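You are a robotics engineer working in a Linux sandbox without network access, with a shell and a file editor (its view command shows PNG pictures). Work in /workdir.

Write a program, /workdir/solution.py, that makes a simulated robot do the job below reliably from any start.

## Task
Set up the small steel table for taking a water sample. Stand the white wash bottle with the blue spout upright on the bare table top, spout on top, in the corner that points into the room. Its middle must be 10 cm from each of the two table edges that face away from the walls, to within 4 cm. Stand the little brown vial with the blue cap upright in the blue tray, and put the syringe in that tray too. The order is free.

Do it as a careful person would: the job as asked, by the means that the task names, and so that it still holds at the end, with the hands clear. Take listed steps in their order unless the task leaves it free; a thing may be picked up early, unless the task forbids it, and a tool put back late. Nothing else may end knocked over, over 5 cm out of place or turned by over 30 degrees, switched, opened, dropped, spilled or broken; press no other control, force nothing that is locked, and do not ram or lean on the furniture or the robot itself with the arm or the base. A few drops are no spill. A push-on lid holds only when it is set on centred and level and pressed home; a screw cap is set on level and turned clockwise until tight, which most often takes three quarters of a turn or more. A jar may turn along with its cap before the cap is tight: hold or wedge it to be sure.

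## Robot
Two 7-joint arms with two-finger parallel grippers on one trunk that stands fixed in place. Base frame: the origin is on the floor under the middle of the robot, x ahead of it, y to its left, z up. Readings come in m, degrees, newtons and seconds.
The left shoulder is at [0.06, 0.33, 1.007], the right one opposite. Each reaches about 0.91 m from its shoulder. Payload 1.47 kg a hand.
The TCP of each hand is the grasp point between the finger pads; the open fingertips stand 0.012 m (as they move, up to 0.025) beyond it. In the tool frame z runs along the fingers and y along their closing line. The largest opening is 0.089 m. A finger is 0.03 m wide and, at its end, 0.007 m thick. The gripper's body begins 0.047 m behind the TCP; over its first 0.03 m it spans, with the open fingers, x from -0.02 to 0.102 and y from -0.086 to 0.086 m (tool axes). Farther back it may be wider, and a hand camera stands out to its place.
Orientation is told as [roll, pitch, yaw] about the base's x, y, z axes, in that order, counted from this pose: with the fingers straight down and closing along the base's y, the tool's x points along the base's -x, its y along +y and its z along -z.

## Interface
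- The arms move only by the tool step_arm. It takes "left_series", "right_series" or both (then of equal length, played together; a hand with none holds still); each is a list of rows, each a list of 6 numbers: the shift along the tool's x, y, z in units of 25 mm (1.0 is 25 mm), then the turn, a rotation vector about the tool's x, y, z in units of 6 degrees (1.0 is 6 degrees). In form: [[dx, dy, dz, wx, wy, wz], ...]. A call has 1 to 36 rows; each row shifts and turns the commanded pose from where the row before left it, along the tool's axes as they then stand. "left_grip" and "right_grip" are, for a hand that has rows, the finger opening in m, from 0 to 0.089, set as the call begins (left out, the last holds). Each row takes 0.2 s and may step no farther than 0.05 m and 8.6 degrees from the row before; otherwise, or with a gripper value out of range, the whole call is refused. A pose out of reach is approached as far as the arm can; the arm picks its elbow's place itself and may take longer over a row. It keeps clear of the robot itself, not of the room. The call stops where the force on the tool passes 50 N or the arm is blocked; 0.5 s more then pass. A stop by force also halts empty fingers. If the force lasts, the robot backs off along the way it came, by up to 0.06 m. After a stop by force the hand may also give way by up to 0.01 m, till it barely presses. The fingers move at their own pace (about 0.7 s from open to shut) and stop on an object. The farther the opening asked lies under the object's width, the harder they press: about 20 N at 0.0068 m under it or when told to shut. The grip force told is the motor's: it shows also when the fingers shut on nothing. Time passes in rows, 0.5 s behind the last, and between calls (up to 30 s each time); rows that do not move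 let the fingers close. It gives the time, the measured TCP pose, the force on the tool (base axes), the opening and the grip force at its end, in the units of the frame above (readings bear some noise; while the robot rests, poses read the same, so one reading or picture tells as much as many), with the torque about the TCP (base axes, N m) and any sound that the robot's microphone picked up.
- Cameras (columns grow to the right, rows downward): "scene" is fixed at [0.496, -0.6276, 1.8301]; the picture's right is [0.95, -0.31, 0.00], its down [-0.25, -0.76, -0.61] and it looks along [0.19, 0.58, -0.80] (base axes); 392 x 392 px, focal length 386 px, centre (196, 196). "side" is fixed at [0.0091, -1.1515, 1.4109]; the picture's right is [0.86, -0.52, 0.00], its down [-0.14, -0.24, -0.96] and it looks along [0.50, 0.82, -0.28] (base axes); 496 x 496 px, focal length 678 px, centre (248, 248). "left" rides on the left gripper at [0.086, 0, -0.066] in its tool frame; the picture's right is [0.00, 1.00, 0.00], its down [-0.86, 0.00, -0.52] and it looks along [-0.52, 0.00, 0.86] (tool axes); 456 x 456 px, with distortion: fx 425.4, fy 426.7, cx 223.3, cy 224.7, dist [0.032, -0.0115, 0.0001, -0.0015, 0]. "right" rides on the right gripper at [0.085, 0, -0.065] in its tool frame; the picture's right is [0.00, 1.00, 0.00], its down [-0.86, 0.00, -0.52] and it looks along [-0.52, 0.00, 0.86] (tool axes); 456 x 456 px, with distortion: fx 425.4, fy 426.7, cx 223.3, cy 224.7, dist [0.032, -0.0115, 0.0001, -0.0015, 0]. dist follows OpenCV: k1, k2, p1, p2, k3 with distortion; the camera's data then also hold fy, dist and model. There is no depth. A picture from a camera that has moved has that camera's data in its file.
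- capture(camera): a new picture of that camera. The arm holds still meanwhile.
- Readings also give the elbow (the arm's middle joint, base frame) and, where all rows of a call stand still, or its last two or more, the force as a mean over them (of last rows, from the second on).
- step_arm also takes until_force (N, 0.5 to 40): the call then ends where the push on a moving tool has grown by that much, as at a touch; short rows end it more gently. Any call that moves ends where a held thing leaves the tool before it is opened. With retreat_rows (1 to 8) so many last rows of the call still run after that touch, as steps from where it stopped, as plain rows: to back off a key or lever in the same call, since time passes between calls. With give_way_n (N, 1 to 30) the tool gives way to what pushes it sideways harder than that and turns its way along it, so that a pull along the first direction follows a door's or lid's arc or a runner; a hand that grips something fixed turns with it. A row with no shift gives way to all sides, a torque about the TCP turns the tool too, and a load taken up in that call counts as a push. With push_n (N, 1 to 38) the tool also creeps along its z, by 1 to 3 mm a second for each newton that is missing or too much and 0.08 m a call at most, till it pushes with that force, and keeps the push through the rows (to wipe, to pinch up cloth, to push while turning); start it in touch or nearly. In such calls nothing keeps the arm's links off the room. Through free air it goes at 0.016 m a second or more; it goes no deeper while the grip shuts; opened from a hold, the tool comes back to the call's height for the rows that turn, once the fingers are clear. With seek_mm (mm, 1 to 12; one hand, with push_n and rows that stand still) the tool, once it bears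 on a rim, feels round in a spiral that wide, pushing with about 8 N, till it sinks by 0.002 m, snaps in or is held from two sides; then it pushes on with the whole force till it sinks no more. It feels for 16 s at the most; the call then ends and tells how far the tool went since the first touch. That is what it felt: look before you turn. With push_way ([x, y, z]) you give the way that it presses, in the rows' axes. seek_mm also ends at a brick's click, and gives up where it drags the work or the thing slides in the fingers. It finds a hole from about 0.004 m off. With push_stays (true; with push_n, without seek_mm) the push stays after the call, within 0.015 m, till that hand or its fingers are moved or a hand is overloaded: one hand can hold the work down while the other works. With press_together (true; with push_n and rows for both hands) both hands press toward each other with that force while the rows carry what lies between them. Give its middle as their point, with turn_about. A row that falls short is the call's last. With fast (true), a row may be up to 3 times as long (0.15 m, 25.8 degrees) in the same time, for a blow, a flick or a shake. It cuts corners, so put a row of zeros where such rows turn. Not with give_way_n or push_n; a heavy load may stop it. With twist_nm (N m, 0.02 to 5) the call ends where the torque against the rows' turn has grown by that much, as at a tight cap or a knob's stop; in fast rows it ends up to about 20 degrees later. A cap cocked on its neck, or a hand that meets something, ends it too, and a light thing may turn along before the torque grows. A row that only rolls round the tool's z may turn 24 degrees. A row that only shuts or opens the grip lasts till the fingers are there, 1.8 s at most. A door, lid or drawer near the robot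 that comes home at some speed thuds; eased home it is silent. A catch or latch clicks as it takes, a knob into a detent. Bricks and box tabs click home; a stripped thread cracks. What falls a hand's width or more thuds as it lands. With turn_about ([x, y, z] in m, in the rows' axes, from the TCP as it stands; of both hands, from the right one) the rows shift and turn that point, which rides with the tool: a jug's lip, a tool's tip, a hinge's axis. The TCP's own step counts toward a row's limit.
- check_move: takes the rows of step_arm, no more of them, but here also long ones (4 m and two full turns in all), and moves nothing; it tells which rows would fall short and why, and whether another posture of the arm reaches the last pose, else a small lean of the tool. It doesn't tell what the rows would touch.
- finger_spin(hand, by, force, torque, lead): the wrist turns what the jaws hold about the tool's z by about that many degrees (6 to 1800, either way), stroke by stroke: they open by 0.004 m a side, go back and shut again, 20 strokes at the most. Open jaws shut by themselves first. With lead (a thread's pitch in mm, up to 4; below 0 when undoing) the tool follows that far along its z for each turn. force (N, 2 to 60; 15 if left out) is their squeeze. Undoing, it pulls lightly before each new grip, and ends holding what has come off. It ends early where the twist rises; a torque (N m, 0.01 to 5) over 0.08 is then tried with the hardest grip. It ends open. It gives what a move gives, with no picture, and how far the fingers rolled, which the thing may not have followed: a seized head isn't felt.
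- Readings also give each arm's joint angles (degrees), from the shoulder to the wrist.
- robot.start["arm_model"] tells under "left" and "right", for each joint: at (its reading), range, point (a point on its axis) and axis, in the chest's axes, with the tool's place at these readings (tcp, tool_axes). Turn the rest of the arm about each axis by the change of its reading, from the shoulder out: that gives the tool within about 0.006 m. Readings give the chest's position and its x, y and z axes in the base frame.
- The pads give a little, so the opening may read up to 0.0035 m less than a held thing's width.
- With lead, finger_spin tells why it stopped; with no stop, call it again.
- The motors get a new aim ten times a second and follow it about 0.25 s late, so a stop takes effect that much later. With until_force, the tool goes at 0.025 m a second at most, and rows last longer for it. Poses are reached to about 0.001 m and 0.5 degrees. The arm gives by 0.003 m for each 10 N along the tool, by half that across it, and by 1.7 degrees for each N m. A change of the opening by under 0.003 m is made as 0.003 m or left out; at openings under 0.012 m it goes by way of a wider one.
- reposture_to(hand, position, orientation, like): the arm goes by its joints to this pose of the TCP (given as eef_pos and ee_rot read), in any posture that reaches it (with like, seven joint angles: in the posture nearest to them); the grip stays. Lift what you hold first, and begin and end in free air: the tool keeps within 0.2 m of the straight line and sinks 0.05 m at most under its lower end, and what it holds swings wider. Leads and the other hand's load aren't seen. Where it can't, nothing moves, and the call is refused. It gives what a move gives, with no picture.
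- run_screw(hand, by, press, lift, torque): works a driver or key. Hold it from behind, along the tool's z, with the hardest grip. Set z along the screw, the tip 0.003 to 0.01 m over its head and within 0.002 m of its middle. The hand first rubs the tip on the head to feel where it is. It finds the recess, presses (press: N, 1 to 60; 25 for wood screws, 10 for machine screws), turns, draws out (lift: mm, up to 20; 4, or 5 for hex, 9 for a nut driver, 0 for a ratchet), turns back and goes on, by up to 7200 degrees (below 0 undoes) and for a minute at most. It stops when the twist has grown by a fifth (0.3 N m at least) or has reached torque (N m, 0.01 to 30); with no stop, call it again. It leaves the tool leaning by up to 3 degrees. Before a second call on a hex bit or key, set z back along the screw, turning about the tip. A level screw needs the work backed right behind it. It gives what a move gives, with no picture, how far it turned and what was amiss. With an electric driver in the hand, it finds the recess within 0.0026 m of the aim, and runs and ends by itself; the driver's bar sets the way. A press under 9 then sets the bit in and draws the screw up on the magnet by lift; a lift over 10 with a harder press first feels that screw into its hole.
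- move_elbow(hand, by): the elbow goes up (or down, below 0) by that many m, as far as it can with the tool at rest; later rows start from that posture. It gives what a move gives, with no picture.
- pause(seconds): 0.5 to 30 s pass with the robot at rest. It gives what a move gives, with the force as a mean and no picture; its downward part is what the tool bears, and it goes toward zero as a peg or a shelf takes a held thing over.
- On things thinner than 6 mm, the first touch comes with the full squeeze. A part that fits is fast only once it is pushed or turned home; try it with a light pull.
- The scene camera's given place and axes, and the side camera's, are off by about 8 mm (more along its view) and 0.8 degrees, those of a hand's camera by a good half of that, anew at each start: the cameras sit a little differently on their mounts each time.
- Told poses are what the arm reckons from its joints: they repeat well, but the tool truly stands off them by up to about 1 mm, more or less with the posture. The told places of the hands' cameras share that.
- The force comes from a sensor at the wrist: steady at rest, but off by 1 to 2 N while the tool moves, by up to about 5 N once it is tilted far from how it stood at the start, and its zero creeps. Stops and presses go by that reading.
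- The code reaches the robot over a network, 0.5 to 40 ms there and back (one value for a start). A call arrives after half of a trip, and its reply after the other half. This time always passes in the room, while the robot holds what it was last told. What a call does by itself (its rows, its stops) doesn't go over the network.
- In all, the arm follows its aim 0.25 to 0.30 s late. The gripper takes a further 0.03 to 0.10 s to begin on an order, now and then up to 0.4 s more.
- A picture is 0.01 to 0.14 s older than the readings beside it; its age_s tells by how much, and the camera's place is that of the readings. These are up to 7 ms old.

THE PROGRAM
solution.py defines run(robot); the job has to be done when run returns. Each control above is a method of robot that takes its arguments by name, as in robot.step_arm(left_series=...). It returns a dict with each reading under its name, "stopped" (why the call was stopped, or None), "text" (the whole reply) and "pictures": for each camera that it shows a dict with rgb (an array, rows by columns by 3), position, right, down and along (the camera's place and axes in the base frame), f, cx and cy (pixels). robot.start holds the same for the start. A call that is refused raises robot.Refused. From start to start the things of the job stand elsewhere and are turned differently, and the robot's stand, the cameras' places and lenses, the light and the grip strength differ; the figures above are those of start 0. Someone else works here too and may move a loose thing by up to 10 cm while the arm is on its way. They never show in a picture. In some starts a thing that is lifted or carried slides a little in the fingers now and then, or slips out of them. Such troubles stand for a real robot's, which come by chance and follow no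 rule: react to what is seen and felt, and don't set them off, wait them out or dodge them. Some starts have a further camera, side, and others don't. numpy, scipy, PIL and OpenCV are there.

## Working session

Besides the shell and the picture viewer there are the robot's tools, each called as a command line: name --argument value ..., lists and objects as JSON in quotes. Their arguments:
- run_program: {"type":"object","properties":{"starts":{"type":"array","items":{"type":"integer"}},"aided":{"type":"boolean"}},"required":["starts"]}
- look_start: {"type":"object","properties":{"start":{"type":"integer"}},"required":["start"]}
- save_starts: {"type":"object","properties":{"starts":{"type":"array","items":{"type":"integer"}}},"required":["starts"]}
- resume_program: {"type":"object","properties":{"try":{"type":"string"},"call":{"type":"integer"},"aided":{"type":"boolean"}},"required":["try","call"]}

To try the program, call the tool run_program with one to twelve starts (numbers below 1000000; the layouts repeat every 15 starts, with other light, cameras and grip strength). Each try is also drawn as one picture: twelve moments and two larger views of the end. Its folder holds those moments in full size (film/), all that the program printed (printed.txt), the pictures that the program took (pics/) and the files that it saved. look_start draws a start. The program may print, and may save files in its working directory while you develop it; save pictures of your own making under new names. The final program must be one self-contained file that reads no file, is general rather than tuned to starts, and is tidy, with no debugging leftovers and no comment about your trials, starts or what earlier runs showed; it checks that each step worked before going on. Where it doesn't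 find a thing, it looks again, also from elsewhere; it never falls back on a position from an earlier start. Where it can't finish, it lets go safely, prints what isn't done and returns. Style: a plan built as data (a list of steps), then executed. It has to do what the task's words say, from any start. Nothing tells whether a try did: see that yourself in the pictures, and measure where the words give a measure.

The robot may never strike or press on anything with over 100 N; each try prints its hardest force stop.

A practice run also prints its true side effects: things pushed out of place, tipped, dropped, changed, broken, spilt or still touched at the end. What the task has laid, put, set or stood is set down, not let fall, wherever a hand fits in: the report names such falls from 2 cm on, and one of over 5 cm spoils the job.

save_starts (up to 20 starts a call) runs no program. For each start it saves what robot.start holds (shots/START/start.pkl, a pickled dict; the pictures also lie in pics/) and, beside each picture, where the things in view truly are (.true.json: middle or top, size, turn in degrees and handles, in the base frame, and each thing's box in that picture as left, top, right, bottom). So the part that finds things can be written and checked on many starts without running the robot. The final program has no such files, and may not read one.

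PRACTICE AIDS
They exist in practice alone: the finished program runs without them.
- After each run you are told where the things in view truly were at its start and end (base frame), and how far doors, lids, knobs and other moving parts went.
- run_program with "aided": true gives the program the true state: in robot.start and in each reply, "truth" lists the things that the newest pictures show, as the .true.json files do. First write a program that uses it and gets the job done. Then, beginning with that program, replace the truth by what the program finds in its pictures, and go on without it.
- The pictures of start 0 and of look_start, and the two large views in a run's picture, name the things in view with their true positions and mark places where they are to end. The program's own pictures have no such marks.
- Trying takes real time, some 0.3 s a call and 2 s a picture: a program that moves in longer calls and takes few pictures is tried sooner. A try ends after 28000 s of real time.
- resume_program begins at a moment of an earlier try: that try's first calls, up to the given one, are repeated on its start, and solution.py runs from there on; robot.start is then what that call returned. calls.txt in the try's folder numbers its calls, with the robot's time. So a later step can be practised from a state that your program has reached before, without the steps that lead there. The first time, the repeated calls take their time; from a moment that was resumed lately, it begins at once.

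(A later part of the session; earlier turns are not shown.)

```bash
cd /workdir && cat src/c_arm.py src/e_plan.py
```

```text
# ------------------------------------------------------------------------------------------------
# The arms
# ------------------------------------------------------------------------------------------------

WIDE_OPEN = 0.089
FINGERS_DOWN = np.diag([1.0, -1.0, -1.0, 1.0])      # with the hand's camera on the +x side
CAMERA_PLACE = np.array([0.0855, 0.0, -0.0655])
CAMERA_WAY = np.array([-0.5165, 0.0, 0.8563])
FINGERTIPS_SEEN = np.array([0.0, 0.03, 0.113])       # the point between them, in the camera's axes
# The edges by which a fingertip shows in that camera, from the middle of the tip's inner edge.
FINGERTIP_EDGES = np.array([((-0.0148, 0, -0.016), (-0.0148, 0, -0.003)), ((-0.012, 0, -0.001), (0.012, 0, -0.001)),
                            ((0.015, 0.0025, -0.0013), (0.015, 0.0072, -0.0013)),
                            ((0.015, 0.0076, -0.003), (0.015, 0.0076, -0.017))])
WRIST_BACK, WRIST_OFFSET, WRIST_REACH = 0.247, 0.076, 0.642


def tool_turn(bearing, tilt):
    """Fingers down, then tilted to point towards a bearing, the camera on their upper side."""
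    return turn(Z, bearing) @ turn(Y, -np.asarray(tilt)) @ FINGERS_DOWN


def fingertip(opening):
    """How far the fingertips stand beyond the TCP; they swing forward as they shut."""
    return np.sqrt(0.055 ** 2 - (opening / 2 - 0.009) ** 2) - 0.030


def finger_balls(opening):
    inner, tip = opening / 2, fingertip(opening)
    knuckle = (0, inner + 0.012, tip - 0.045)
    bend = (0, min(inner + 0.039, 0.076), tip - 0.078)
    finger = np.concatenate([balls_in((-0.015, inner, tip - 0.02), (0.015, inner + 0.007, tip), 0.0035),
                             balls_in((-0.015, inner, tip - 0.045), (0.015, inner + 0.014, tip - 0.011), 0.007),
                             balls_along(knuckle, bend, 0.011), balls_along(bend, (0, 0.045, -0.08), 0.011)])
    return np.concatenate([finger, finger * [1, -1, 1, 1]])


HAND_BALLS = np.concatenate([
    balls_in((-0.021, -0.052, -0.08), (0.038, 0.052, -0.046), 0.012),       # body
    balls_in((-0.038, -0.052, -0.15), (0.038, 0.052, -0.075), 0.024),
    balls_along((0, 0, -0.16), (0, 0, -0.27), 0.046),                       # wrist
    balls_in((-0.06, -0.022, -0.123), (-0.03, 0.022, -0.077), 0.012),       # block on the back
    balls_along((0.04, 0, -0.122), (0.08, 0, -0.095), 0.01),                # camera and its stalk
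    [(0.092, 0, -0.082, 0.026)]])


def hand_balls(opening):
    return np.concatenate([finger_balls(opening), HAND_BALLS])


class Arm:
    """One arm's kinematics. Joint angles come in rows: (n, 7)."""

    def __init__(self, name, start):
        model = start["arm_model"][name]
        chest = shift(start["chest position"])
        chest[:3, :3] = np.transpose(start["chest axes"])
        self.name = name
        self.at = np.array(model["at"])
        self.low, self.high = np.transpose(model["range"])
        self.axes = np.array(model["axis"]) @ chest[:3, :3].T
        self.axes /= length(self.axes)[:, None]
        self.points = apply(chest, model["point"])
        self.tool = chest @ shift(model["tcp"])
        self.tool[:3, :3] = Rotation.from_matrix(chest[:3, :3] @ np.transpose(model["tool_axes"])).as_matrix()
        self.shoulder = self.points[1]

    def frames(self, joints):
        """The tool's poses, and the joints' axes and points."""
        moved = np.eye(4)
        axes, points = np.empty((2, len(joints), 7, 3))
        for i, (axis, point) in enumerate(zip(self.axes, self.points)):
            swing = turn(axis, joints[:, i] - self.at[i])
            swing[:, :3, 3] = point - swing[:, :3, :3] @ point
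            moved = moved @ swing
            axes[:, i] = moved[:, :3, :3] @ axis
            points[:, i] = moved[:, :3, :3] @ point + place(moved)
        return moved @ self.tool, axes, points

    def approach(self, joints, targets, freedom=1.0, damping=1e-5):
        """One least-squares step towards the targets, and how far off they were."""
        tool, axes, points = self.frames(joints)
        jacobian = np.concatenate([np.cross(axes, place(tool)[:, None] - points), axes], -1) * np.c_[freedom]
        twist = Rotation.from_matrix(targets[:, :3, :3] @ np.swapaxes(tool[:, :3, :3], 1, 2)).as_rotvec()
        error = np.c_[place(targets) - place(tool), twist]
        gram = np.swapaxes(jacobian, 1, 2) @ jacobian + damping * np.eye(6)
        change = np.degrees(jacobian @ np.linalg.solve(gram, error[..., None]))[..., 0] * freedom
        change /= np.maximum(np.abs(change).max(1, keepdims=True) / 25, 1)
        return joints + change, length(error * [1, 1, 1, 0.2, 0.2, 0.2])

    def stretch(self, poses):
        """How far the wrist is from the shoulder."""
        way = poses[..., :3, 2]
        back = place(poses) - WRIST_BACK * way - self.shoulder
        along = (back * way).sum(-1)
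        return np.hypot(along, length(back - along[..., None] * way) - WRIST_OFFSET)

    def in_range(self, joints):
        return ((joints > self.low + 3) & (joints < self.high - 3)).all(-1)

    def solve(self, poses, elbow=0.0):
        """Postures for poses with the elbow up, or swung aside by an angle, and which of them are good."""
        bearing = heading(place(poses) - WRIST_BACK * poses[:, :3, 2] - self.shoulder)
        local = turn(Z, -bearing) @ poses
        tilt = np.degrees(np.arctan2(local[:, 0, 2], -local[:, 2, 2]))
        joints = np.tile([0.0, 0.0, elbow, 90.0, 0.0, 0.0, 0.0], (len(poses), 1))
        joints[:, 0] = bearing * np.sign(self.axes[0, 2]) - elbow
        joints[:, 5] = 90 - tilt
        tool, axes, _ = self.frames(joints)
        rest = np.swapaxes(tool, 1, 2)[:, :3, :3] @ poses[:, :3, :3]
        joints[:, 6] = heading(rest[:, :, 0]) * np.sign((axes[:, 6] * tool[:, :3, 2]).sum(-1))
        for _ in range(16):
            joints, error = self.approach(joints, poses, np.array([1, 1, 0.2, 1, 0.6, 1, 1]), 1e-4)
        return joints, (error < 0.001) & self.in_range(joints)

    def follow(self, joints, path):
        """The postures that the arm takes along a path, or None if it can't follow it smoothly."""
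        postures = [np.array(joints, float)[None]]
        if self.stretch(path).max() > max(WRIST_REACH, self.stretch(self.frames(postures[0])[0])[0]):
            return None
        for pose in path[:, None]:
            joints = postures[-1]
            for _ in range(3):
                joints, error = self.approach(joints, pose)
            if error[0] > 0.002 or np.abs(joints - postures[-1]).max() > 11 or not self.in_range(joints)[0]:
                return None
            postures.append(joints)
        return np.concatenate(postures[1:])

    def link_balls(self, joints):
        """Balls that enclose the links from the shoulder to the wrist: centres (n, k, 3) and radii."""
        _, axes, points = self.frames(joints)
        shoulder, upper, elbow, wrist = (points[:, i] for i in (1, 2, 3, 5))
        forearm = axes[:, 4] * np.sign(((wrist - elbow) * axes[:, 4]).sum(-1, keepdims=True))
        knuckle, outward = wrist - 0.265 * forearm, np.sign(self.shoulder[1]) * axes
        balls = [(shoulder + part * (upper - shoulder), 0.07) for part in (0, 0.25, 0.5, 0.75, 1)]
        balls += [(shoulder + side * 0.05 * axes[:, 1], 0.065) for side in (-1, 1)]
        balls += [(elbow - 0.04 * outward[:, 3], 0.06), (wrist - 0.03 * outward[:, 5], 0.055)]
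        balls += [(elbow + part * (knuckle - elbow) + 0.07 * outward[:, 3], 0.058) for part in (0, 0.5, 1)]
        balls += [(wrist - back * forearm, 0.056) for back in span(0, 0.31, 0.045)]
        balls += [(wrist - back * forearm + 0.05 * outward[:, 5], 0.055) for back in (0, 0.045, 0.09, 0.135)]
        return np.stack([centre for centre, _ in balls], 1), np.array([radius for _, radius in balls])

    def awkwardness(self, joints):
        """A cost for postures near the joints' ends, full stretch or a wrist that may flip."""
        near_end = np.clip(1 - np.minimum(joints - self.low, self.high - joints) / 25, 0, 1).max(-1)
        stretched = np.clip((self.stretch(self.frames(joints)[0]) - 0.6) / 0.04, 0, None) ** 2
        straight = np.clip(1 - np.abs(joints[:, 5]) / 25, 0, 1)
        sideways = np.abs(joints[:, 4]) / 60 * (1 + straight)
        return near_end + 0.7 * stretched + straight ** 2 + sideways ** 2 + (joints[:, 6] / 180) ** 2


# ------------------------------------------------------------------------------------------------
# Planning
# ------------------------------------------------------------------------------------------------

COMFORT = 0.025                             # more room than this earns nothing
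HOVERS = ((0.30, 0.0), (0.38, 0.0), (0.30, 0.07), (0.30, 0.14), (0.48, 0.0))     # the empty hand's height, and way aside
TUCK = np.array([0, -25, 0, 10, 0, 15, 0])  # of the joints, to pass higher and closer to the trunk
CARRY_HEIGHTS = (0.025, 0.06, 0.1, 0.12, 0.16, 0.26)        # of the foot of a carried thing
ELBOWS = (0.0, 40.0, -40.0, 75.0, -75.0)
BEST_TILT, TILT_SPREAD = 35, 60
LOOK_BACK = 0.07                            # the hand looks at a thing from this far before its grasp

# grasp: the tool's pose in the thing's frame; opening: of the fingers on the way in and out.
Hold = namedtuple("Hold", "hand name grasp width opening elbow")
Transfer = namedtuple("Transfer", "hold goal target cost")
# Spots on which a thing may be set down, what each costs, whether it is to stand there, or else which way it had best lie.
Target = namedtuple("Target", "spots costs upright bearing", defaults=[None])


def other_hand(hand):
    return HANDS[hand == "left"]


def crampedness(room):
    return 2.0 * np.clip(1 - room / COMFORT, 0, None) ** 2


def backed_off(tool, distance=LOOK_BACK):
    """The tool drawn back, half-way between straight up and along its fingers."""
    way = Z - tool[..., :3, 2]
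    return shift(distance * way / length(way)[..., None]) @ tool


def stays_clear(room):
    """Whether a move keeps its margins, or at least gets no closer than it begins."""
    return room.min() >= min(room[0] - 0.001, 0)


class Planner:
    """Finds moves that are in reach and clear of everything.

    A route is a list of legs; a leg is a row of tool poses, or of postures for a move by the joints.
    """

    def __init__(self, body, world):
        self.body, self.world = body, world
        self.attempts = []          # (hand, tool pose) of the grasps tried so far

    def room_to_other_arm(self, hand, centres, radii):
        other = other_hand(hand)
        links, link_radii = self.body.arms[other].link_balls(self.body.joints(other)[None])
        others = np.r_[links[0], apply(self.body.tool(other), [(0.02, 0, -0.04), (0.02, 0, -0.11), (0, 0, -0.2)])]
        gaps = cdist(centres.reshape(-1, 3), others) - np.r_[link_radii, 0.1, 0.1, 0.08] - 0.05
        return (gaps.min(1).reshape(centres.shape[:-1]) - radii).min(-1)

    def arm_room(self, hand, postures, solids):
        centres, radii = self.body.arms[hand].link_balls(postures)
        return np.minimum(clearance(centres, radii, solids), self.room_to_other_arm(hand, centres, radii))

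    def hand_room(self, hand, tools, opening, solids):
        balls = hand_balls(opening)
        centres = apply(tools, balls[:, :3])
        return np.minimum(clearance(centres, balls[:, 3], solids),
                          self.room_to_other_arm(hand, centres[..., ::5, :], balls[::5, 3]))

    def rehearse(self, hand, joints, route, opening, solids, hold=None):
        """The posture in which a route ends, or None if it is out of reach or touches anything."""
        arm = self.body.arms[hand]
        postures = np.array(joints)[None]
        for leg in route:
            more = leg if leg.ndim == 2 else arm.follow(postures[-1], leg)
            if more is None:
                return None
            postures = np.r_[postures, more]
        tools, surfaces = arm.frames(postures)[0], self.world.surfaces()
        rooms = [self.hand_room(hand, tools, opening, solids), self.hand_room(hand, tools, opening, surfaces) + 0.001,
                 self.arm_room(hand, postures, solids + surfaces)]
        if hold:
            rooms.append(room_around(hold.name, tools @ np.linalg.inv(hold.grasp), solids))
        return postures[-1] if all(map(stays_clear, rooms)) else None

    def is_clear(self, hand, joints, route, opening, solids):
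        return self.rehearse(hand, joints, route, opening, solids) is not None

    # The empty hand

    def drawn_in(self, hand, tool, reach=WRIST_REACH):
        """The tool drawn towards the shoulder as far as the reach needs it."""
        arm = self.body.arms[hand]
        inward = turn(Z, heading(arm.shoulder - place(tool)))[:3, 0]
        options = shift(np.arange(0, 0.4, 0.005)[:, None] * inward) @ tool
        return options[np.argmax(arm.stretch(options) < reach)]

    def raised(self, hand, tool, height, aside):
        """The tool lifted to a height and moved aside from the back wall."""
        lift = max(TABLE_HEIGHT + height - place(tool)[2], 0) * Z - aside * self.world.table[:3, 1]
        return self.drawn_in(hand, shift(lift) @ tool, WRIST_REACH - 0.012)

    def rises(self, hand, tool, joints, opening, solids):
        """Clear ways up from a pose to above everything on the table, as (path, last posture)."""
        for height, aside in HOVERS:
            path = line(tool, self.raised(hand, tool, height, aside))
            posture = self.rehearse(hand, joints, [path], opening, solids)
            if posture is not None:
                yield path, posture

    def ways_up(self, hand, opening, solids):
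        """A few clear ways up from where the hand is: straight ones, or else by raising the arm at the shoulder."""
        joints = self.body.joints(hand)
        yield from islice(self.rises(hand, self.body.tool(hand), joints, opening, solids), 3)
        for angle in (15, 30):
            postures = joints - np.outer(span(0, angle, 2.5)[1:], np.eye(7)[1])
            if self.body.arms[hand].in_range(postures[-1]) and self.is_clear(hand, joints, [postures], opening, solids):
                yield postures, postures[-1]

    def descents(self, hand, target, opening, solids, elbow):
        """Clear ways down to a pose from above everything on the table, as (first posture, path, last posture)."""
        for height, aside in HOVERS:
            above = self.raised(hand, target, height, aside)
            (first,), (good,) = self.body.arms[hand].solve(above[None], elbow)
            if good and self.arm_room(hand, first[None], solids) > 0:
                last = self.rehearse(hand, first, [line(above, target)], opening, solids)
                if last is not None:
                    yield first, line(above, target), last

    def travel(self, hand, target, opening, solids, elbow=0.0):
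        """A route up, across above everything on the table, and down to a pose; also its last posture."""
        arm, airspace = self.body.arms[hand], [AIRSPACE.at(self.world.table, 0.005)]
        for arrived, descent, end in self.descents(hand, target, opening, solids, elbow):
            for rise, risen in self.ways_up(hand, opening, solids):
                for stops in ([risen, arrived], [risen, (risen + arrived) / 2 + TUCK, arrived]):
                    across = [np.linspace(a, b, int(np.abs(b - a).max() / 2.5) + 2)[1:] for a, b in zip(stops, stops[1:])]
                    if (stays_clear(self.hand_room(hand, arm.frames(np.concatenate(across))[0], opening, airspace))
                            and self.is_clear(hand, risen, across, opening, solids)):
                        return [rise, *across, descent], end
        raise NoWay(f"the {hand} hand has no clear way")

    def best_travel(self, hand, targets, costs, solids):
        """The route for the open hand to the cheapest of the targets that can be reached, or None."""
        arm = self.body.arms[hand]
        near = arm.stretch(targets) < WRIST_REACH - 0.01
        if near.any():
            targets, costs = targets[near], costs[near]
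            postures, good = arm.solve(targets)
            room = np.minimum(self.arm_room(hand, postures, solids), self.hand_room(hand, targets, WIDE_OPEN, solids))
            costs = np.where(good & (room > 0), costs + arm.awkwardness(postures) + crampedness(room / 2), np.inf)
            for i in np.argsort(costs)[:min(np.isfinite(costs).sum(), 10)]:
                with suppress(NoWay):
                    return self.travel(hand, targets[i], WIDE_OPEN, solids)[0]
        return None

    def rest_route(self, hand, solids):
        """A route to a pose high by the shoulder, away from the walls and from the other arm's work."""
        arm = self.body.arms[hand]
        bearing, out, up = grid(span(-90, 90, 10), (0.24, 0.3), (0.3, 0.38)).T
        targets = shift(arm.shoulder) @ turn(Z, bearing) @ shift(np.c_[out, 0 * out, up]) @ tool_turn(0, 10)
        other = self.body.arms[other_hand(hand)].shoulder
        lanes = np.concatenate([np.linspace(other, spot, 12) for spot in apply(self.world.table, POSTS * 0.7)])
        aside = cdist(place(targets)[:, :2], lanes[:, :2]).min(1)
        free = clearance(place(targets)[:, None], 0.2, self.world.fixtures()) + 0.2
        costs = -6 * np.minimum(aside, 0.35) - 12 * np.minimum(free, 0.2) + 0.3 * (bearing / 90) ** 2
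        return self.best_travel(hand, targets, costs, solids)

    def view_route(self, hand, spot, distance, slant, side, solids):
        """A route to look at a spot, if possible so slanted from straight above and so far from the side."""
        arm = self.body.arms[hand]
        swivel, tilt, far = grid(span(-45, 45, 15), span(21, 81, 10), distance * np.array([1, 1.15, 1.3, 1.6])).T
        tools = tool_turn(heading(spot - arm.shoulder) + swivel, tilt)
        targets = shift(spot) @ tools @ shift(-CAMERA_PLACE - far[:, None] * CAMERA_WAY)
        costs = ((tilt - 31 - slant) / 25) ** 2 + 3 * (far / distance - 1) + ((swivel - side) / 40) ** 2
        return self.best_travel(hand, targets, costs, solids)

    # Taking and setting down

    def grasps(self, name):
        """Ways to take a thing, as (tool poses, width, opening, costs) for each of its grips."""
        shape, pose = SHAPES[name], self.world.things[name]
        ground = self.world.ground([middle(name, pose)])[0]
        if is_upright(pose):
            around, tilt = grid(np.arange(0, 360, 15), span(-30, 80, 10)).T
            grips, costs = shape.standing_grips, ((tilt - BEST_TILT) / TILT_SPREAD) ** 2
        else:
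            roll, pitch, flip = grid(span(-24, 24, 8), span(-60, 60, 10), (0, 1)).T
            around = heading(-pose[2, :3]) + roll + 180 * flip
            tilt = (90 + pitch) * (1 - 2 * flip)
            grips, costs = shape.lying_grips, (pitch / 50) ** 2 + (roll / 14) ** 2
        for (rank, grip), (slack, tight) in product(enumerate(grips), ((0.03, 0.0), (0.018, 0.4))):
            opening = min(grip.width + slack, WIDE_OPEN)
            tools = pose @ shift(grip.along * Z) @ tool_turn(around, tilt) @ shift(-0.007 * Z)
            # The fingers are drawn back till they clear the ground; their pads must still pass the axis.
            balls = np.concatenate([finger_balls(opening), finger_balls(grip.width)])
            lowest = (apply(tools, balls[:, :3])[..., 2] - balls[:, 3]).min(1)
            back = np.maximum(ground + 0.002 - lowest, 0) / np.maximum(-tools[:, 2, 2], 0.1)
            tools = tools @ shift(-back[:, None] * Z)
            sine, cosine = np.abs(np.sin(np.radians(tilt))), np.abs(np.cos(np.radians(tilt)))
            good = (fingertip(grip.width) - 0.007 - back) * sine + 0.012 * cosine > 0.003
            yield tools[good], grip.width, opening, costs[good] + 0.1 * rank + tight

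    def appraise(self, hand, tools, opening, solids):
        """The costs of hand poses at a thing, endless where they can't be taken or left, and the elbows."""
        arm = self.body.arms[hand]
        costs, elbows = np.full(len(tools), np.inf), np.zeros(len(tools))
        both = np.stack([tools, backed_off(tools)])
        keep = np.flatnonzero((arm.stretch(both).max(0) < WRIST_REACH - 0.003) & (tools[:, 2, 2] < 0.05))
        if len(keep):
            room = self.hand_room(hand, both[:, keep], opening, solids).min(0)
            clear = (room > 0) & (self.hand_room(hand, tools[keep], opening, self.world.surfaces()) > 0)
            keep, room = keep[clear], room[clear]
        for elbow in ELBOWS:
            if not len(keep):
                break
            postures, good = arm.solve(tools[keep], elbow)
            links = self.arm_room(hand, postures, solids + self.world.surfaces())
            cost = arm.awkwardness(postures) + crampedness(np.minimum(room, links)) + (elbow / 90) ** 2
            better = good & (links > 0) & (cost < np.minimum(costs[keep], 8))
            costs[keep[better]], elbows[keep[better]] = cost[better], elbow
            if elbow == 0:
                hemmed_in = good & (links < COMFORT)
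                keep, room = keep[hemmed_in], room[hemmed_in]
        return costs, elbows

    def room_to_enter(self, hand, name, tools, opening):
        """The room between the open hand and the thing itself, on the way in to these grasps."""
        way_in = np.stack([backed_off(tools, back) for back in (0, 0.02, 0.045)])
        return self.hand_room(hand, way_in, opening, self.world.solids_of(name, 0.003)).min(0)

    def mistrust(self, hand, tools):
        """A cost for grasps like those that were tried at the same place before, and so must have gone wrong."""
        return sum(1.0 * (length(place(tools - tried)) < 0.03) * (tools[:, :3, 2] @ tried[:3, 2] > 0.95)
                   for used, tried in self.attempts if used == hand)

    def holds(self, name, hand):
        """Workable holds on a thing, as (cost, hold), the cheapest first."""
        others, itself = self.world.obstacles(without=name), self.world.solids_of(name, 0.003)
        inverse = np.linalg.inv(self.world.things[name])
        found = []
        for tools, width, opening, costs in self.grasps(name):
            keep = self.room_to_enter(hand, name, tools, opening) > 0
            tools, costs = tools[keep], costs[keep]
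            palm_room = clearance(apply(tools, HAND_BALLS[:, :3]), HAND_BALLS[:, 3], itself)
            more, elbows = self.appraise(hand, tools, opening, others)
            costs = costs + more + crampedness(2 * palm_room) + self.mistrust(hand, tools)
            found += [(cost, Hold(hand, name, inverse @ tool, width, opening, elbow))
                      for cost, tool, elbow in zip(costs, tools, elbows) if np.isfinite(cost)]
        return sorted(found, key=lambda entry: entry[0])

    def goals(self, hold, target):
        """Workable poses in which to set a held thing down, as (cost, pose), the cheapest first."""
        name, arm = hold.name, self.body.arms[hold.hand]
        solids = self.world.obstacles(without=name)
        index, yaw = grid(range(len(target.spots)), np.arange(0, 360, 15)).T
        spots, costs = target.spots[index.astype(int)], target.costs[index.astype(int)]
        if target.bearing is not None:
            costs = costs + 4 * np.sin(np.radians(yaw - target.bearing)) ** 2
        if target.upright:
            poses = standing(spots, yaw)
        else:
            now = self.world.things[name]
            poses = lying(name, spots, yaw) @ turn(Z, -heading(-now[2, :3]))
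        tools = poses @ hold.grasp
        # The likeliest poses, with room around them and the fingers pointing away, are examined closely.
        outward = turn(Z, heading(place(tools) - arm.shoulder))
        guess = costs + 8 * (tools[:, :3, 2] * outward[:, :3, 1]).sum(-1) ** 2
        guess += crampedness(clearance(spots[:, None] + 0.04 * Z, 0.05, solids) / 2)
        guess -= 0.3 * (tools[:, :3, 0] * outward[:, :3, 0]).sum(-1)
        keep = np.flatnonzero(arm.stretch(tools) < WRIST_REACH - 0.003)
        keep = keep[np.argsort(guess[keep])[:300]]
        room = room_around(name, poses[keep], solids)
        keep, room = keep[room > 0.004], room[room > 0.004]
        costs = costs[keep] + crampedness(room) + self.appraise(hold.hand, tools[keep], hold.opening, solids)[0]
        return [(costs[i], poses[keep[i]]) for i in np.argsort(costs) if np.isfinite(costs[i])]

    def spare_goals(self, transfer):
        yield from (goal for _, goal in self.goals(transfer.hold, transfer.target)[:36:3])

    def lifted(self, hold, tools, height):
        """The tools raised or lowered till the foot of the held thing is at a height over the table."""
        balls = SHAPES[hold.name].balls
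        foot = apply(tools @ np.linalg.inv(hold.grasp), balls[:, :3])[..., 2].min(-1)
        return shift((TABLE_HEIGHT + height - foot)[..., None] * Z) @ tools

    def keeps_over_table(self, name, poses):
        local = apply(np.linalg.inv(self.world.table), middle(name, poses))
        edge = (TABLE_HALF[:2] - np.abs(local[:, :2])).min(1)
        return edge.min() > min(edge[0], edge[-1], 0.06) - 0.005

    def crossings(self, hold, start, end):
        """Level paths on which the held thing and the hand pass everything, low and direct ones first."""
        solids = self.world.obstacles(without=hold.name)
        ends = np.stack([start, end]) @ np.linalg.inv(hold.grasp)
        across = turn(Z, heading(place(end) - place(start)))[:3, 1]
        detours = [(0.5, 0.0)] + [(part, side * out) for out in (0.05, 0.1, 0.16) for side in (1, -1)
                                  for part in (0.5, 0.2, 0.8)]
        for wanted, height in product((0.01, 0.0), CARRY_HEIGHTS):
            first, last = self.lifted(hold, np.stack([start, end]), height)
            if place(last)[2] < place(end)[2] + 0.005:
                continue
            found = 0
            for part, out in detours:
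                via = shift(out * across) @ blend(first, last, part)
                path = self.lifted(hold, np.concatenate([line(first, via), line(via, last)]), height)
                poses = path @ np.linalg.inv(hold.grasp)
                room = room_around(hold.name, poses, solids)
                if (self.keeps_over_table(hold.name, poses) and room.min() >= min(wanted, room[0], room[-1])
                        and stays_clear(self.hand_room(hold.hand, path, hold.width, solids))):
                    yield first, path
                    found += 1
                    if found == 2:
                        break

    def carry(self, hold, start, joints, goal):
        """A route that lifts the held thing, takes it across and lowers it where the hand can leave it; or None."""
        hand, solids, end = hold.hand, self.world.obstacles(without=hold.name), goal @ hold.grasp
        for first, path in islice(self.crossings(hold, start, end), 8):
            route = [line(start, first), path, line(path[-1], end)]
            posture = self.rehearse(hand, joints, route, hold.width, solids, hold)
            if posture is not None:
                posture = self.rehearse(hand, posture, [line(end, backed_off(end))], hold.opening, solids)
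                leaves = posture is not None and any(self.rises(hand, backed_off(end), posture, hold.opening, solids))
                return route if leaves else None
        return None

    def grasp_and_carry(self, hold, start, joints, goals):
        """From a pose before a thing: the first of the goals that it can be carried to, and the route."""
        grasp = self.world.things[hold.name] @ hold.grasp
        joints = self.rehearse(hold.hand, joints, [line(start, grasp)], hold.opening,
                               self.world.obstacles(without=hold.name))
        if joints is not None and self.room_to_enter(hold.hand, hold.name, grasp, hold.opening) > 0:
            for goal in goals:
                route = self.carry(hold, grasp, joints, goal)
                if route:
                    return goal, route
        raise NoWay(f"the {hold.name} can't be taken and carried like that")

    def options(self, name, target):
        """Pairs of a hold and a goal that are each workable in themselves, as transfers."""
        for hand in HANDS:
            # Holds that differ only by a turn about a standing thing's axis share their goals.
            kinds = {}
            for cost, hold in self.holds(name, hand):
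                lean = hold.grasp[2, :3] if target.upright else hold.grasp[:3, :3]
                kinds.setdefault((lean.round(2) + 0.0).tobytes(), []).append((cost, hold))
            for alike in list(kinds.values())[:40]:
                like = alike[0][1]
                goals = self.goals(like, target)
                for (cost, hold), (goal_cost, goal) in product(alike[:3], goals[:1] + goals[5:30:12]):
                    goal = goal @ turn(Z, heading(like.grasp[:3, 1]) - heading(hold.grasp[:3, 1]))
                    yield Transfer(hold, goal, target, cost + goal_cost)

    def transfer(self, name, target, most_cost=np.inf):
        """The best way to take a thing and set it down on the target that passes its rehearsal, or None."""
        options = sorted((one for one in self.options(name, target) if one.cost < most_cost), key=lambda one: one.cost)
        hopeless, rehearsals = [], 0
        for option in options:
            hold = option.hold
            if any(hold is other for other in hopeless):
                continue
            before, joints = backed_off(self.world.things[name] @ hold.grasp), None
            with suppress(NoWay):
                _, joints = self.travel(hold.hand, before, hold.opening, self.world.obstacles(), hold.elbow)
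                self.grasp_and_carry(hold, before, joints, [option.goal])
                return option
            if joints is None or rehearsals > 12:
                hopeless.append(hold)
            rehearsals += 1
            if rehearsals > 60:
                break
        return None
```

```bash
cd /workdir && cat src/f_body.py src/g_work.py
```

```text
# ------------------------------------------------------------------------------------------------
# Driving the robot
# ------------------------------------------------------------------------------------------------

ROW_SHIFT, ROW_TURN, MOST_ROWS = 0.025, 6.0, 36


class Body:
    """The robot's controls and its latest readings."""

    def __init__(self, robot):
        self.robot = robot
        self.readings = robot.start
        self.arms = {hand: Arm(hand, robot.start) for hand in HANDS}

    def tool(self, hand):
        pose = shift(self.readings[f"{hand}_eef_pos"])
        attitude = Rotation.from_euler("xyz", self.readings[f"{hand}_ee_rot"], degrees=True)
        pose[:3, :3] = attitude.as_matrix() * [-1, 1, -1]
        return pose

    def joints(self, hand):
        return np.array(self.readings[f"{hand}_joint angles"], float)

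    def opening(self, hand):
        return self.readings[f"{hand}_gripper_width"]

    def squeeze(self, hand):
        return self.readings[f"{hand}_finger_force"]

    def call(self, control, **arguments):
        try:
            self.readings = getattr(self.robot, control)(**arguments)
        except self.robot.Refused as refusal:
            raise Setback(f"a move was refused: {refusal}") from refusal

    def step(self, hand, rows, **options):
        """Runs rows, and tells why they were stopped, if they were."""
        self.call("step_arm", **{f"{hand}_series": np.round(rows, 5).tolist()}, **options)
        return self.readings["stopped"]

    def grip(self, hand, opening):
        self.step(hand, np.zeros((1, 6)), **{f"{hand}_grip": float(opening)})

    def follow(self, hand, path, pace=0.04, **options):
        """Moves along a path, by at most the pace (m) a row. Tells why it was stopped, if it was."""
        corners = np.concatenate([self.tool(hand)[None], path])
        effort = [max(length(place(b) - place(a)) / pace, length(turn_between(a, b)) / min(200 * pace + 2, 8), 1e-6)
                  for a, b in zip(corners, corners[1:])]
        done = np.r_[0, np.cumsum(effort)]
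        speeds = np.ones(int(np.ceil(done[-1])) + (2 if done[-1] > 3 else 0))
        if done[-1] > 3:
            speeds[[0, -1]], speeds[[1, -2]] = 1 / 3, 2 / 3
        marks = np.interp(np.cumsum(speeds) / speeds.sum() * done[-1], done, np.arange(len(done)))
        poses = [blend(corners[i], corners[i + 1], mark - i) for mark in marks for i in [min(int(mark), len(path) - 1)]]
        for batch in np.array_split(poses, -(-len(poses) // MOST_ROWS)):
            starts = np.concatenate([self.tool(hand)[None], batch[:-1]])
            rows = [np.r_[place(np.linalg.inv(a) @ b) / ROW_SHIFT, turn_between(a, b) / ROW_TURN]
                    for a, b in zip(starts, batch)]
            stopped = self.step(hand, rows, **options)
            if stopped:
                return stopped
        return None

    def swing(self, hand, postures):
        """Moves by the joints, in pieces short enough to keep to the rehearsed way."""
        pieces = int(np.ceil((np.abs(postures[-1] - self.joints(hand)) / [45, 45, 45, 45, 60, 60, 120]).max()))
        for piece in np.array_split(postures, np.clip(pieces, 1, len(postures))):
            tool = self.arms[hand].frames(piece[-1:])[0][0]
            attitude = Rotation.from_matrix(tool[:3, :3] * [-1, 1, -1]).as_euler("xyz", degrees=True)
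            self.call("reposture_to", hand=hand, position=place(tool).tolist(), orientation=attitude.tolist(),
                      like=piece[-1].tolist())
            if self.readings["stopped"]:
                break
        return self.readings["stopped"]

    def move(self, hand, route, pace=0.04, **options):
        """Follows a route and makes sure that the hand got to the end of each leg."""
        for leg in route:
            if leg.ndim == 2:
                end = self.arms[hand].frames(leg[-1:])[0][0]
                stopped = np.abs(leg[-1] - self.joints(hand)).max() > 1 and self.swing(hand, leg)
            else:
                end = leg[-1]
                stopped = not self.is_at(hand, end, 0.0015, 0.7) and self.follow(hand, leg, pace, **options)
            if stopped or not self.is_at(hand, end, 0.008, 3.0):
                raise Setback(f"the {hand} hand didn't get there: {stopped or 'it fell short'}")

    def is_at(self, hand, pose, within, within_turn):
        tool = self.tool(hand)
        return length(place(tool) - place(pose)) < within and length(turn_between(tool, pose)) < within_turn

    def picture(self, camera):
        return self.robot.capture(camera=camera)["pictures"][camera]


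# ------------------------------------------------------------------------------------------------
# Choosing what to do next
# ------------------------------------------------------------------------------------------------

Step = namedtuple("Step", "name where upright undone")

EASY, BEARABLE = 2.5, 5.0                               # costs of a transfer
STAGING_PLACES = grid((-0.12, 0.1), (-0.15, 0.0), [0])  # in the open, on the robot's side of the table


def target_of(world, step):
    if step.where == "tray":
        spots = apply(world.things["tray"], grid(span(-0.12, 0.12, 0.02), span(-0.07, 0.07, 0.0175), [TRAY_FLOOR]))
        return Target(spots, np.zeros(len(spots)), step.upright)
    offsets = grid((-0.015, 0, 0.015), (-0.015, 0, 0.015), [0])
    return Target(apply(world.table, BOTTLE_SPOT + offsets), 60 * length(offsets), step.upright)


def target_near(planner, spot, upright):
    """Spots near a given one and out of the bottle's way. What lies there is to point at an arm's shoulder."""
    world = planner.world
    shoulder = min((arm.shoulder for arm in planner.body.arms.values()), key=lambda at: length(at - spot))
    spots = apply(world.table, grid(span(-0.28, 0.28, 0.035), span(-0.21, 0.21, 0.035), [0]))
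    spots = spots[world.in_tray(spots, 0.02) if world.in_tray([spot])[0] else ~world.in_tray(spots, -0.02)]
    spots[:, 2] = world.ground(spots)
    in_the_way = length(spots - apply(world.table, [BOTTLE_SPOT])) < 0.11
    return Target(spots, 6 * length(spots - spot) + 1.0 * in_the_way, upright, None if upright else heading(spot - shoulder))


def is_done(world, step):
    pose = world.things.get(step.name)
    if pose is None or (step.upright and not is_upright(pose)):
        return False
    if step.where == "tray":
        return world.in_tray(ends(step.name, pose)).all()
    return np.abs(place(np.linalg.inv(world.table) @ pose) - BOTTLE_SPOT)[:2].max() < 0.025


def by_way_of_table(planner, step, most_cost):
    """A transfer to a free spot, from which the thing can be taken on to its place, or at least be stood up."""
    world, name = planner.world, step.name
    now = world.things[name]
    here = middle(name, now)
    places = sorted(apply(world.table, STAGING_PLACES), key=lambda spot: length(spot - here))
    stances = [step.upright]
    if step.upright and not is_upright(now):
        places, stances = [here] + places, [True, False]
    best = None
    for upright, spot in product(stances, places):
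        first = planner.transfer(name, target_near(planner, spot, upright))
        if first:
            world.things[name] = first.goal
            target = target_of(world, step) if upright == step.upright else target_near(planner, spot, True)
            second = planner.transfer(name, target, most_cost)
            world.things[name] = now
            if second:
                best, most_cost = first, second.cost
                if second.cost < EASY:
                    break
    return best


def easiest_transfer(planner, steps):
    """The first step's transfer that is easy now, else the least hard one, else one by way of the table."""
    options = []
    for step in steps:
        transfer = planner.transfer(step.name, target_of(planner.world, step))
        if transfer and transfer.cost < EASY:
            return transfer
        if transfer:
            options.append(transfer)
    best = min(options, key=lambda transfer: transfer.cost, default=None)
    if best and best.cost < BEARABLE:
        return best
    detours = (by_way_of_table(planner, step, BEARABLE if best else np.inf) for step in steps)
    return next(filter(None, detours), best)


def next_transfer(planner, steps):
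    """What to do now, or None. Things that share a place go in the plan's order if they can: the first needs more room."""
    behind = [step for i, step in enumerate(steps) if step.where in [earlier.where for earlier in steps[:i]]]
    return easiest_transfer(planner, [step for step in steps if step not in behind]) or easiest_transfer(planner, behind)
```

```bash
cd /workdir && cat src/h_worker.py
```

```text
# ------------------------------------------------------------------------------------------------
# Doing the job
# ------------------------------------------------------------------------------------------------

PLAN = [Step("syringe", "tray", False, "the syringe isn't in the tray"),
        Step("vial", "tray", True, "the vial doesn't stand in the tray"),
        Step("bottle", "corner", True, "the wash bottle doesn't stand in the free corner")]

# A spot on the table to look at: from how far, how slanted from straight above, and from how far aside.
Lookout = namedtuple("Lookout", "x y distance slant side")
SURVEY = [Lookout(x, y, 0.48, slant, 0) for x in (-0.17, 0.17) for y, slant in ((-0.12, 0), (0.14, 0), (0.02, 25))]
SECOND_SURVEY = [Lookout(x, y, 0.42, 10, side) for x, side in ((-0.22, -30), (0.0, 30), (0.22, 30)) for y in (-0.17, 0.19)]

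MOST_ROUNDS = 14
CARRY_PACE = 0.015          # m a row
SQUEEZE = 0.004             # the fingers go only so far under a thing's width, so they can't flick it away
SLIDE_ALLOWANCE = 0.025     # how far a thing may have slid down in the fingers


class Worker:
    """Carries the plan out, step by step, and checks each one."""

    def __init__(self, robot):
        self.body, self.world = Body(robot), World()
        self.planner, self.sight = Planner(self.body, self.world), Sight(self.body, self.world)
        self.resting = set()
        self.slipped = set()        # things that left the fingers by themselves, and are to be set down anew

    # Looking around

    def find_table(self):
        """A first fix on the table. If the first pictures don't give it, the hands turn their cameras."""
        pictures = self.body.robot.start["pictures"]
        views = [View(picture) for camera, picture in pictures.items() if camera != "side"]
        for _ in range(4):
            if self.sight.find_table(views):
                return
            for hand, roll in zip(HANDS, (-40, 40)):
                tool = self.body.tool(hand)
                self.body.follow(hand, line(tool, tool @ turn(Z, roll)), until_force=8.0)
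            views += [View(self.body.picture(camera)) for camera in pictures]
        raise NoWay("the table wasn't found")

    def keep_out(self):
        """What the hands avoid while it isn't sure where the things are."""
        return self.world.obstacles() + [AIRSPACE.at(self.world.table, 0.0)]

    def rest(self, *hands):
        """Takes hands out of the way, and opens them."""
        for hand in hands:
            if hand not in self.resting:
                route = self.planner.rest_route(hand, self.world.obstacles())
                if route:
                    self.body.move(hand, route)
                    self.body.grip(hand, WIDE_OPEN)
                    self.resting.add(hand)

    def look_from(self, lookouts):
        """Views from the lookouts, each by the nearest hand that gets there."""
        views = []
        for lookout in lookouts:
            spot = apply(self.world.table, [(lookout.x, lookout.y, 0)])[0]
            for hand in sorted(HANDS, key=lambda hand: length(self.body.arms[hand].shoulder - spot)):
                self.rest(other_hand(hand))
                route = self.planner.view_route(hand, spot, *lookout[2:], self.keep_out())
                if route:
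                    self.resting.discard(hand)
                    self.body.move(hand, route)
                    views.append(self.sight.view(hand))
                    break
        return views

    def survey(self):
        """Finds all the things anew. What stays in doubt is looked for again from elsewhere, then given up."""
        self.rest(*HANDS)
        views = self.look_from(SURVEY)
        self.sight.calibrate(views)
        fits = {name: self.sight.find(name, views) for name in SHAPES}
        for name in SHAPES:
            if PLAUSIBLE <= fits[name] < SURE:
                x, y, _ = apply(np.linalg.inv(self.world.table), [middle(name, self.world.things[name])])[0]
                views += self.look_from([Lookout(x, y, 0.38, 20, side) for side in (-30, 30)])
                fits[name] = self.sight.find(name, views)
        if min(fits.values()) < PLAUSIBLE:
            views += self.look_from(SECOND_SURVEY)
            for name in SHAPES:
                if fits[name] < PLAUSIBLE and self.sight.find(name, views) < PLAUSIBLE:
                    self.world.things.pop(name, None)
        self.rest(*HANDS)

    # Moving a thing

    def look_at(self, transfer, leeway):
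        """Checks on the thing that is to be taken, and adapts the transfer if it is turned otherwise than thought."""
        hold, things = transfer.hold, self.world.things
        before, view = things[hold.name], self.sight.view(hold.hand)
        self.sight.check(hold.name, view, leeway)
        self.sight.check_others(hold.name, view)
        spin = turn(Z, heading((np.linalg.inv(before) @ things[hold.name])[:3, 0]))
        return transfer._replace(hold=hold._replace(grasp=spin.T @ hold.grasp), goal=transfer.goal @ spin)

    def approach(self, transfer):
        """Brings the open hand before the thing, looking on the way."""
        hold = transfer.hold
        before = backed_off(self.world.things[hold.name] @ hold.grasp)
        route, _ = self.planner.travel(hold.hand, before, hold.opening, self.world.obstacles(), hold.elbow)
        self.resting.discard(hold.hand)
        self.body.grip(hold.hand, hold.opening)
        self.body.move(hold.hand, route[:-1])
        for descent in np.array_split(route[-1], -(-len(route[-1]) // 9)):
            transfer = self.look_at(transfer, 0.015)
            self.body.move(hold.hand, [descent], 0.03)
        return self.look_at(transfer, 0.012)

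    def take(self, transfer):
        """Closes the fingers on the thing. Gives its goal, and the route to it."""
        body, hold = self.body, transfer.hold
        hand, name = hold.hand, hold.name
        grasp = self.world.things[name] @ hold.grasp
        body.move(hand, [line(body.tool(hand), backed_off(grasp, 0.055))], 0.02)
        goals = chain([transfer.goal], self.planner.spare_goals(transfer))
        goal, route = self.planner.grasp_and_carry(hold, body.tool(hand), body.joints(hand), goals)
        body.move(hand, [line(body.tool(hand), grasp)], 0.005, until_force=6.0)
        self.sight.check(name, self.sight.view(hand), 0.012)
        body.grip(hand, hold.width - SQUEEZE)
        if not self.has(hold):
            raise Setback(f"the fingers didn't close on the {name}")
        return goal, route

    def has(self, hold):
        body = self.body
        return abs(body.opening(hold.hand) - hold.width) < 0.005 and body.squeeze(hold.hand) > 5

    def feel_down(self, hand, end):
        """Lowers the hand till what it holds touches; tells how far above the expected pose that was."""
        for _ in range(2):
            self.body.follow(hand, line(self.body.tool(hand), shift(-0.008 * Z) @ end), 0.0015, until_force=3.0)
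            early = place(self.body.tool(hand) - end)[2]
            if early < 0.004:
                break
        return early

    def set_down(self, hold, end):
        tool = self.body.tool(hold.hand)
        if place(tool - end)[2] > SLIDE_ALLOWANCE + 0.005:
            self.body.move(hold.hand, [line(tool, shift(SLIDE_ALLOWANCE * Z) @ end)], 0.005, until_force=6.0)
        if self.feel_down(hold.hand, end) > SLIDE_ALLOWANCE - 0.002 or not self.has(hold):
            raise Setback(f"the {hold.name} didn't come down as it should")

    def deliver(self, hold, route):
        """Carries the thing and sets it down. If that fails, it is put back, or lowered to where it hangs."""
        body, hand = self.body, hold.hand
        start = body.tool(hand)
        try:
            for leg in route[:2]:
                body.move(hand, [leg], CARRY_PACE)
                if not self.has(hold):
                    raise Setback(f"the {hold.name} slipped out")
            self.sight.check_others(hold.name, self.sight.view(hand))
            self.set_down(hold, route[2][-1])
        except Setback:
            self.slipped.add(hold.name)
            if self.has(hold):
                way = np.concatenate([route[0][-1:], *route[1:]])
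                with suppress(Setback):
                    body.move(hand, [way[np.argmin(length(place(way - body.tool(hand))))::-1]], CARRY_PACE)
            if body.squeeze(hand) > 5:
                self.feel_down(hand, shift(place(start - body.tool(hand)) * Z) @ body.tool(hand))
            raise
        self.slipped.discard(hold.name)

    def let_go(self, hold):
        tool = self.body.tool(hold.hand)
        self.body.grip(hold.hand, hold.opening)
        self.body.move(hold.hand, [line(tool, self.planner.drawn_in(hold.hand, backed_off(tool)))], 0.015)

    def move_thing(self, transfer):
        name, hand = transfer.hold.name, transfer.hold.hand
        transfer = self.approach(transfer)
        try:
            goal, route = self.take(transfer)
            self.deliver(transfer.hold, route)
            self.world.things[name] = goal
        finally:
            self.let_go(transfer.hold)
        self.sight.check(name, self.sight.view(hand), 0.025)
        self.rest(hand)

    # The whole job

    def open_steps(self, plan):
        """The steps that are left and whose things have been found."""
        things = self.world.things
        return [step for step in plan if (step.name in self.slipped or not is_done(self.world, step))
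                and step.name in things and (step.where != "tray" or "tray" in things)]

    def work(self, plan):
        """Does the steps one by one. After a setback, and when all seems done, the whole table is looked over."""
        self.find_table()
        surveyed = trusted = False
        for _ in range(MOST_ROUNDS):
            try:
                if not trusted:
                    self.survey()
                    surveyed = trusted = True
                transfer = next_transfer(self.planner, self.open_steps(plan))
                if transfer is None and surveyed:
                    return
                surveyed, trusted = False, False
                if transfer:
                    attempt = transfer.hold.hand, self.world.things[transfer.hold.name] @ transfer.hold.grasp
                    self.planner.attempts.append(attempt)
                    self.move_thing(transfer)
                    trusted = True
            except (Setback, NoWay) as trouble:
                print(f"Trying anew: {trouble}.")
        self.rest(*HANDS)


def run(robot):
    worker = Worker(robot)
    try:
        worker.work(PLAN)
    except (Setback, NoWay) as trouble:
        print(f"Stopped: {trouble}.")
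    left = [step.undone for step in PLAN if not is_done(worker.world, step)]
    print("Not done: " + "; ".join(left) + "." if left else "The table is set up.")
```

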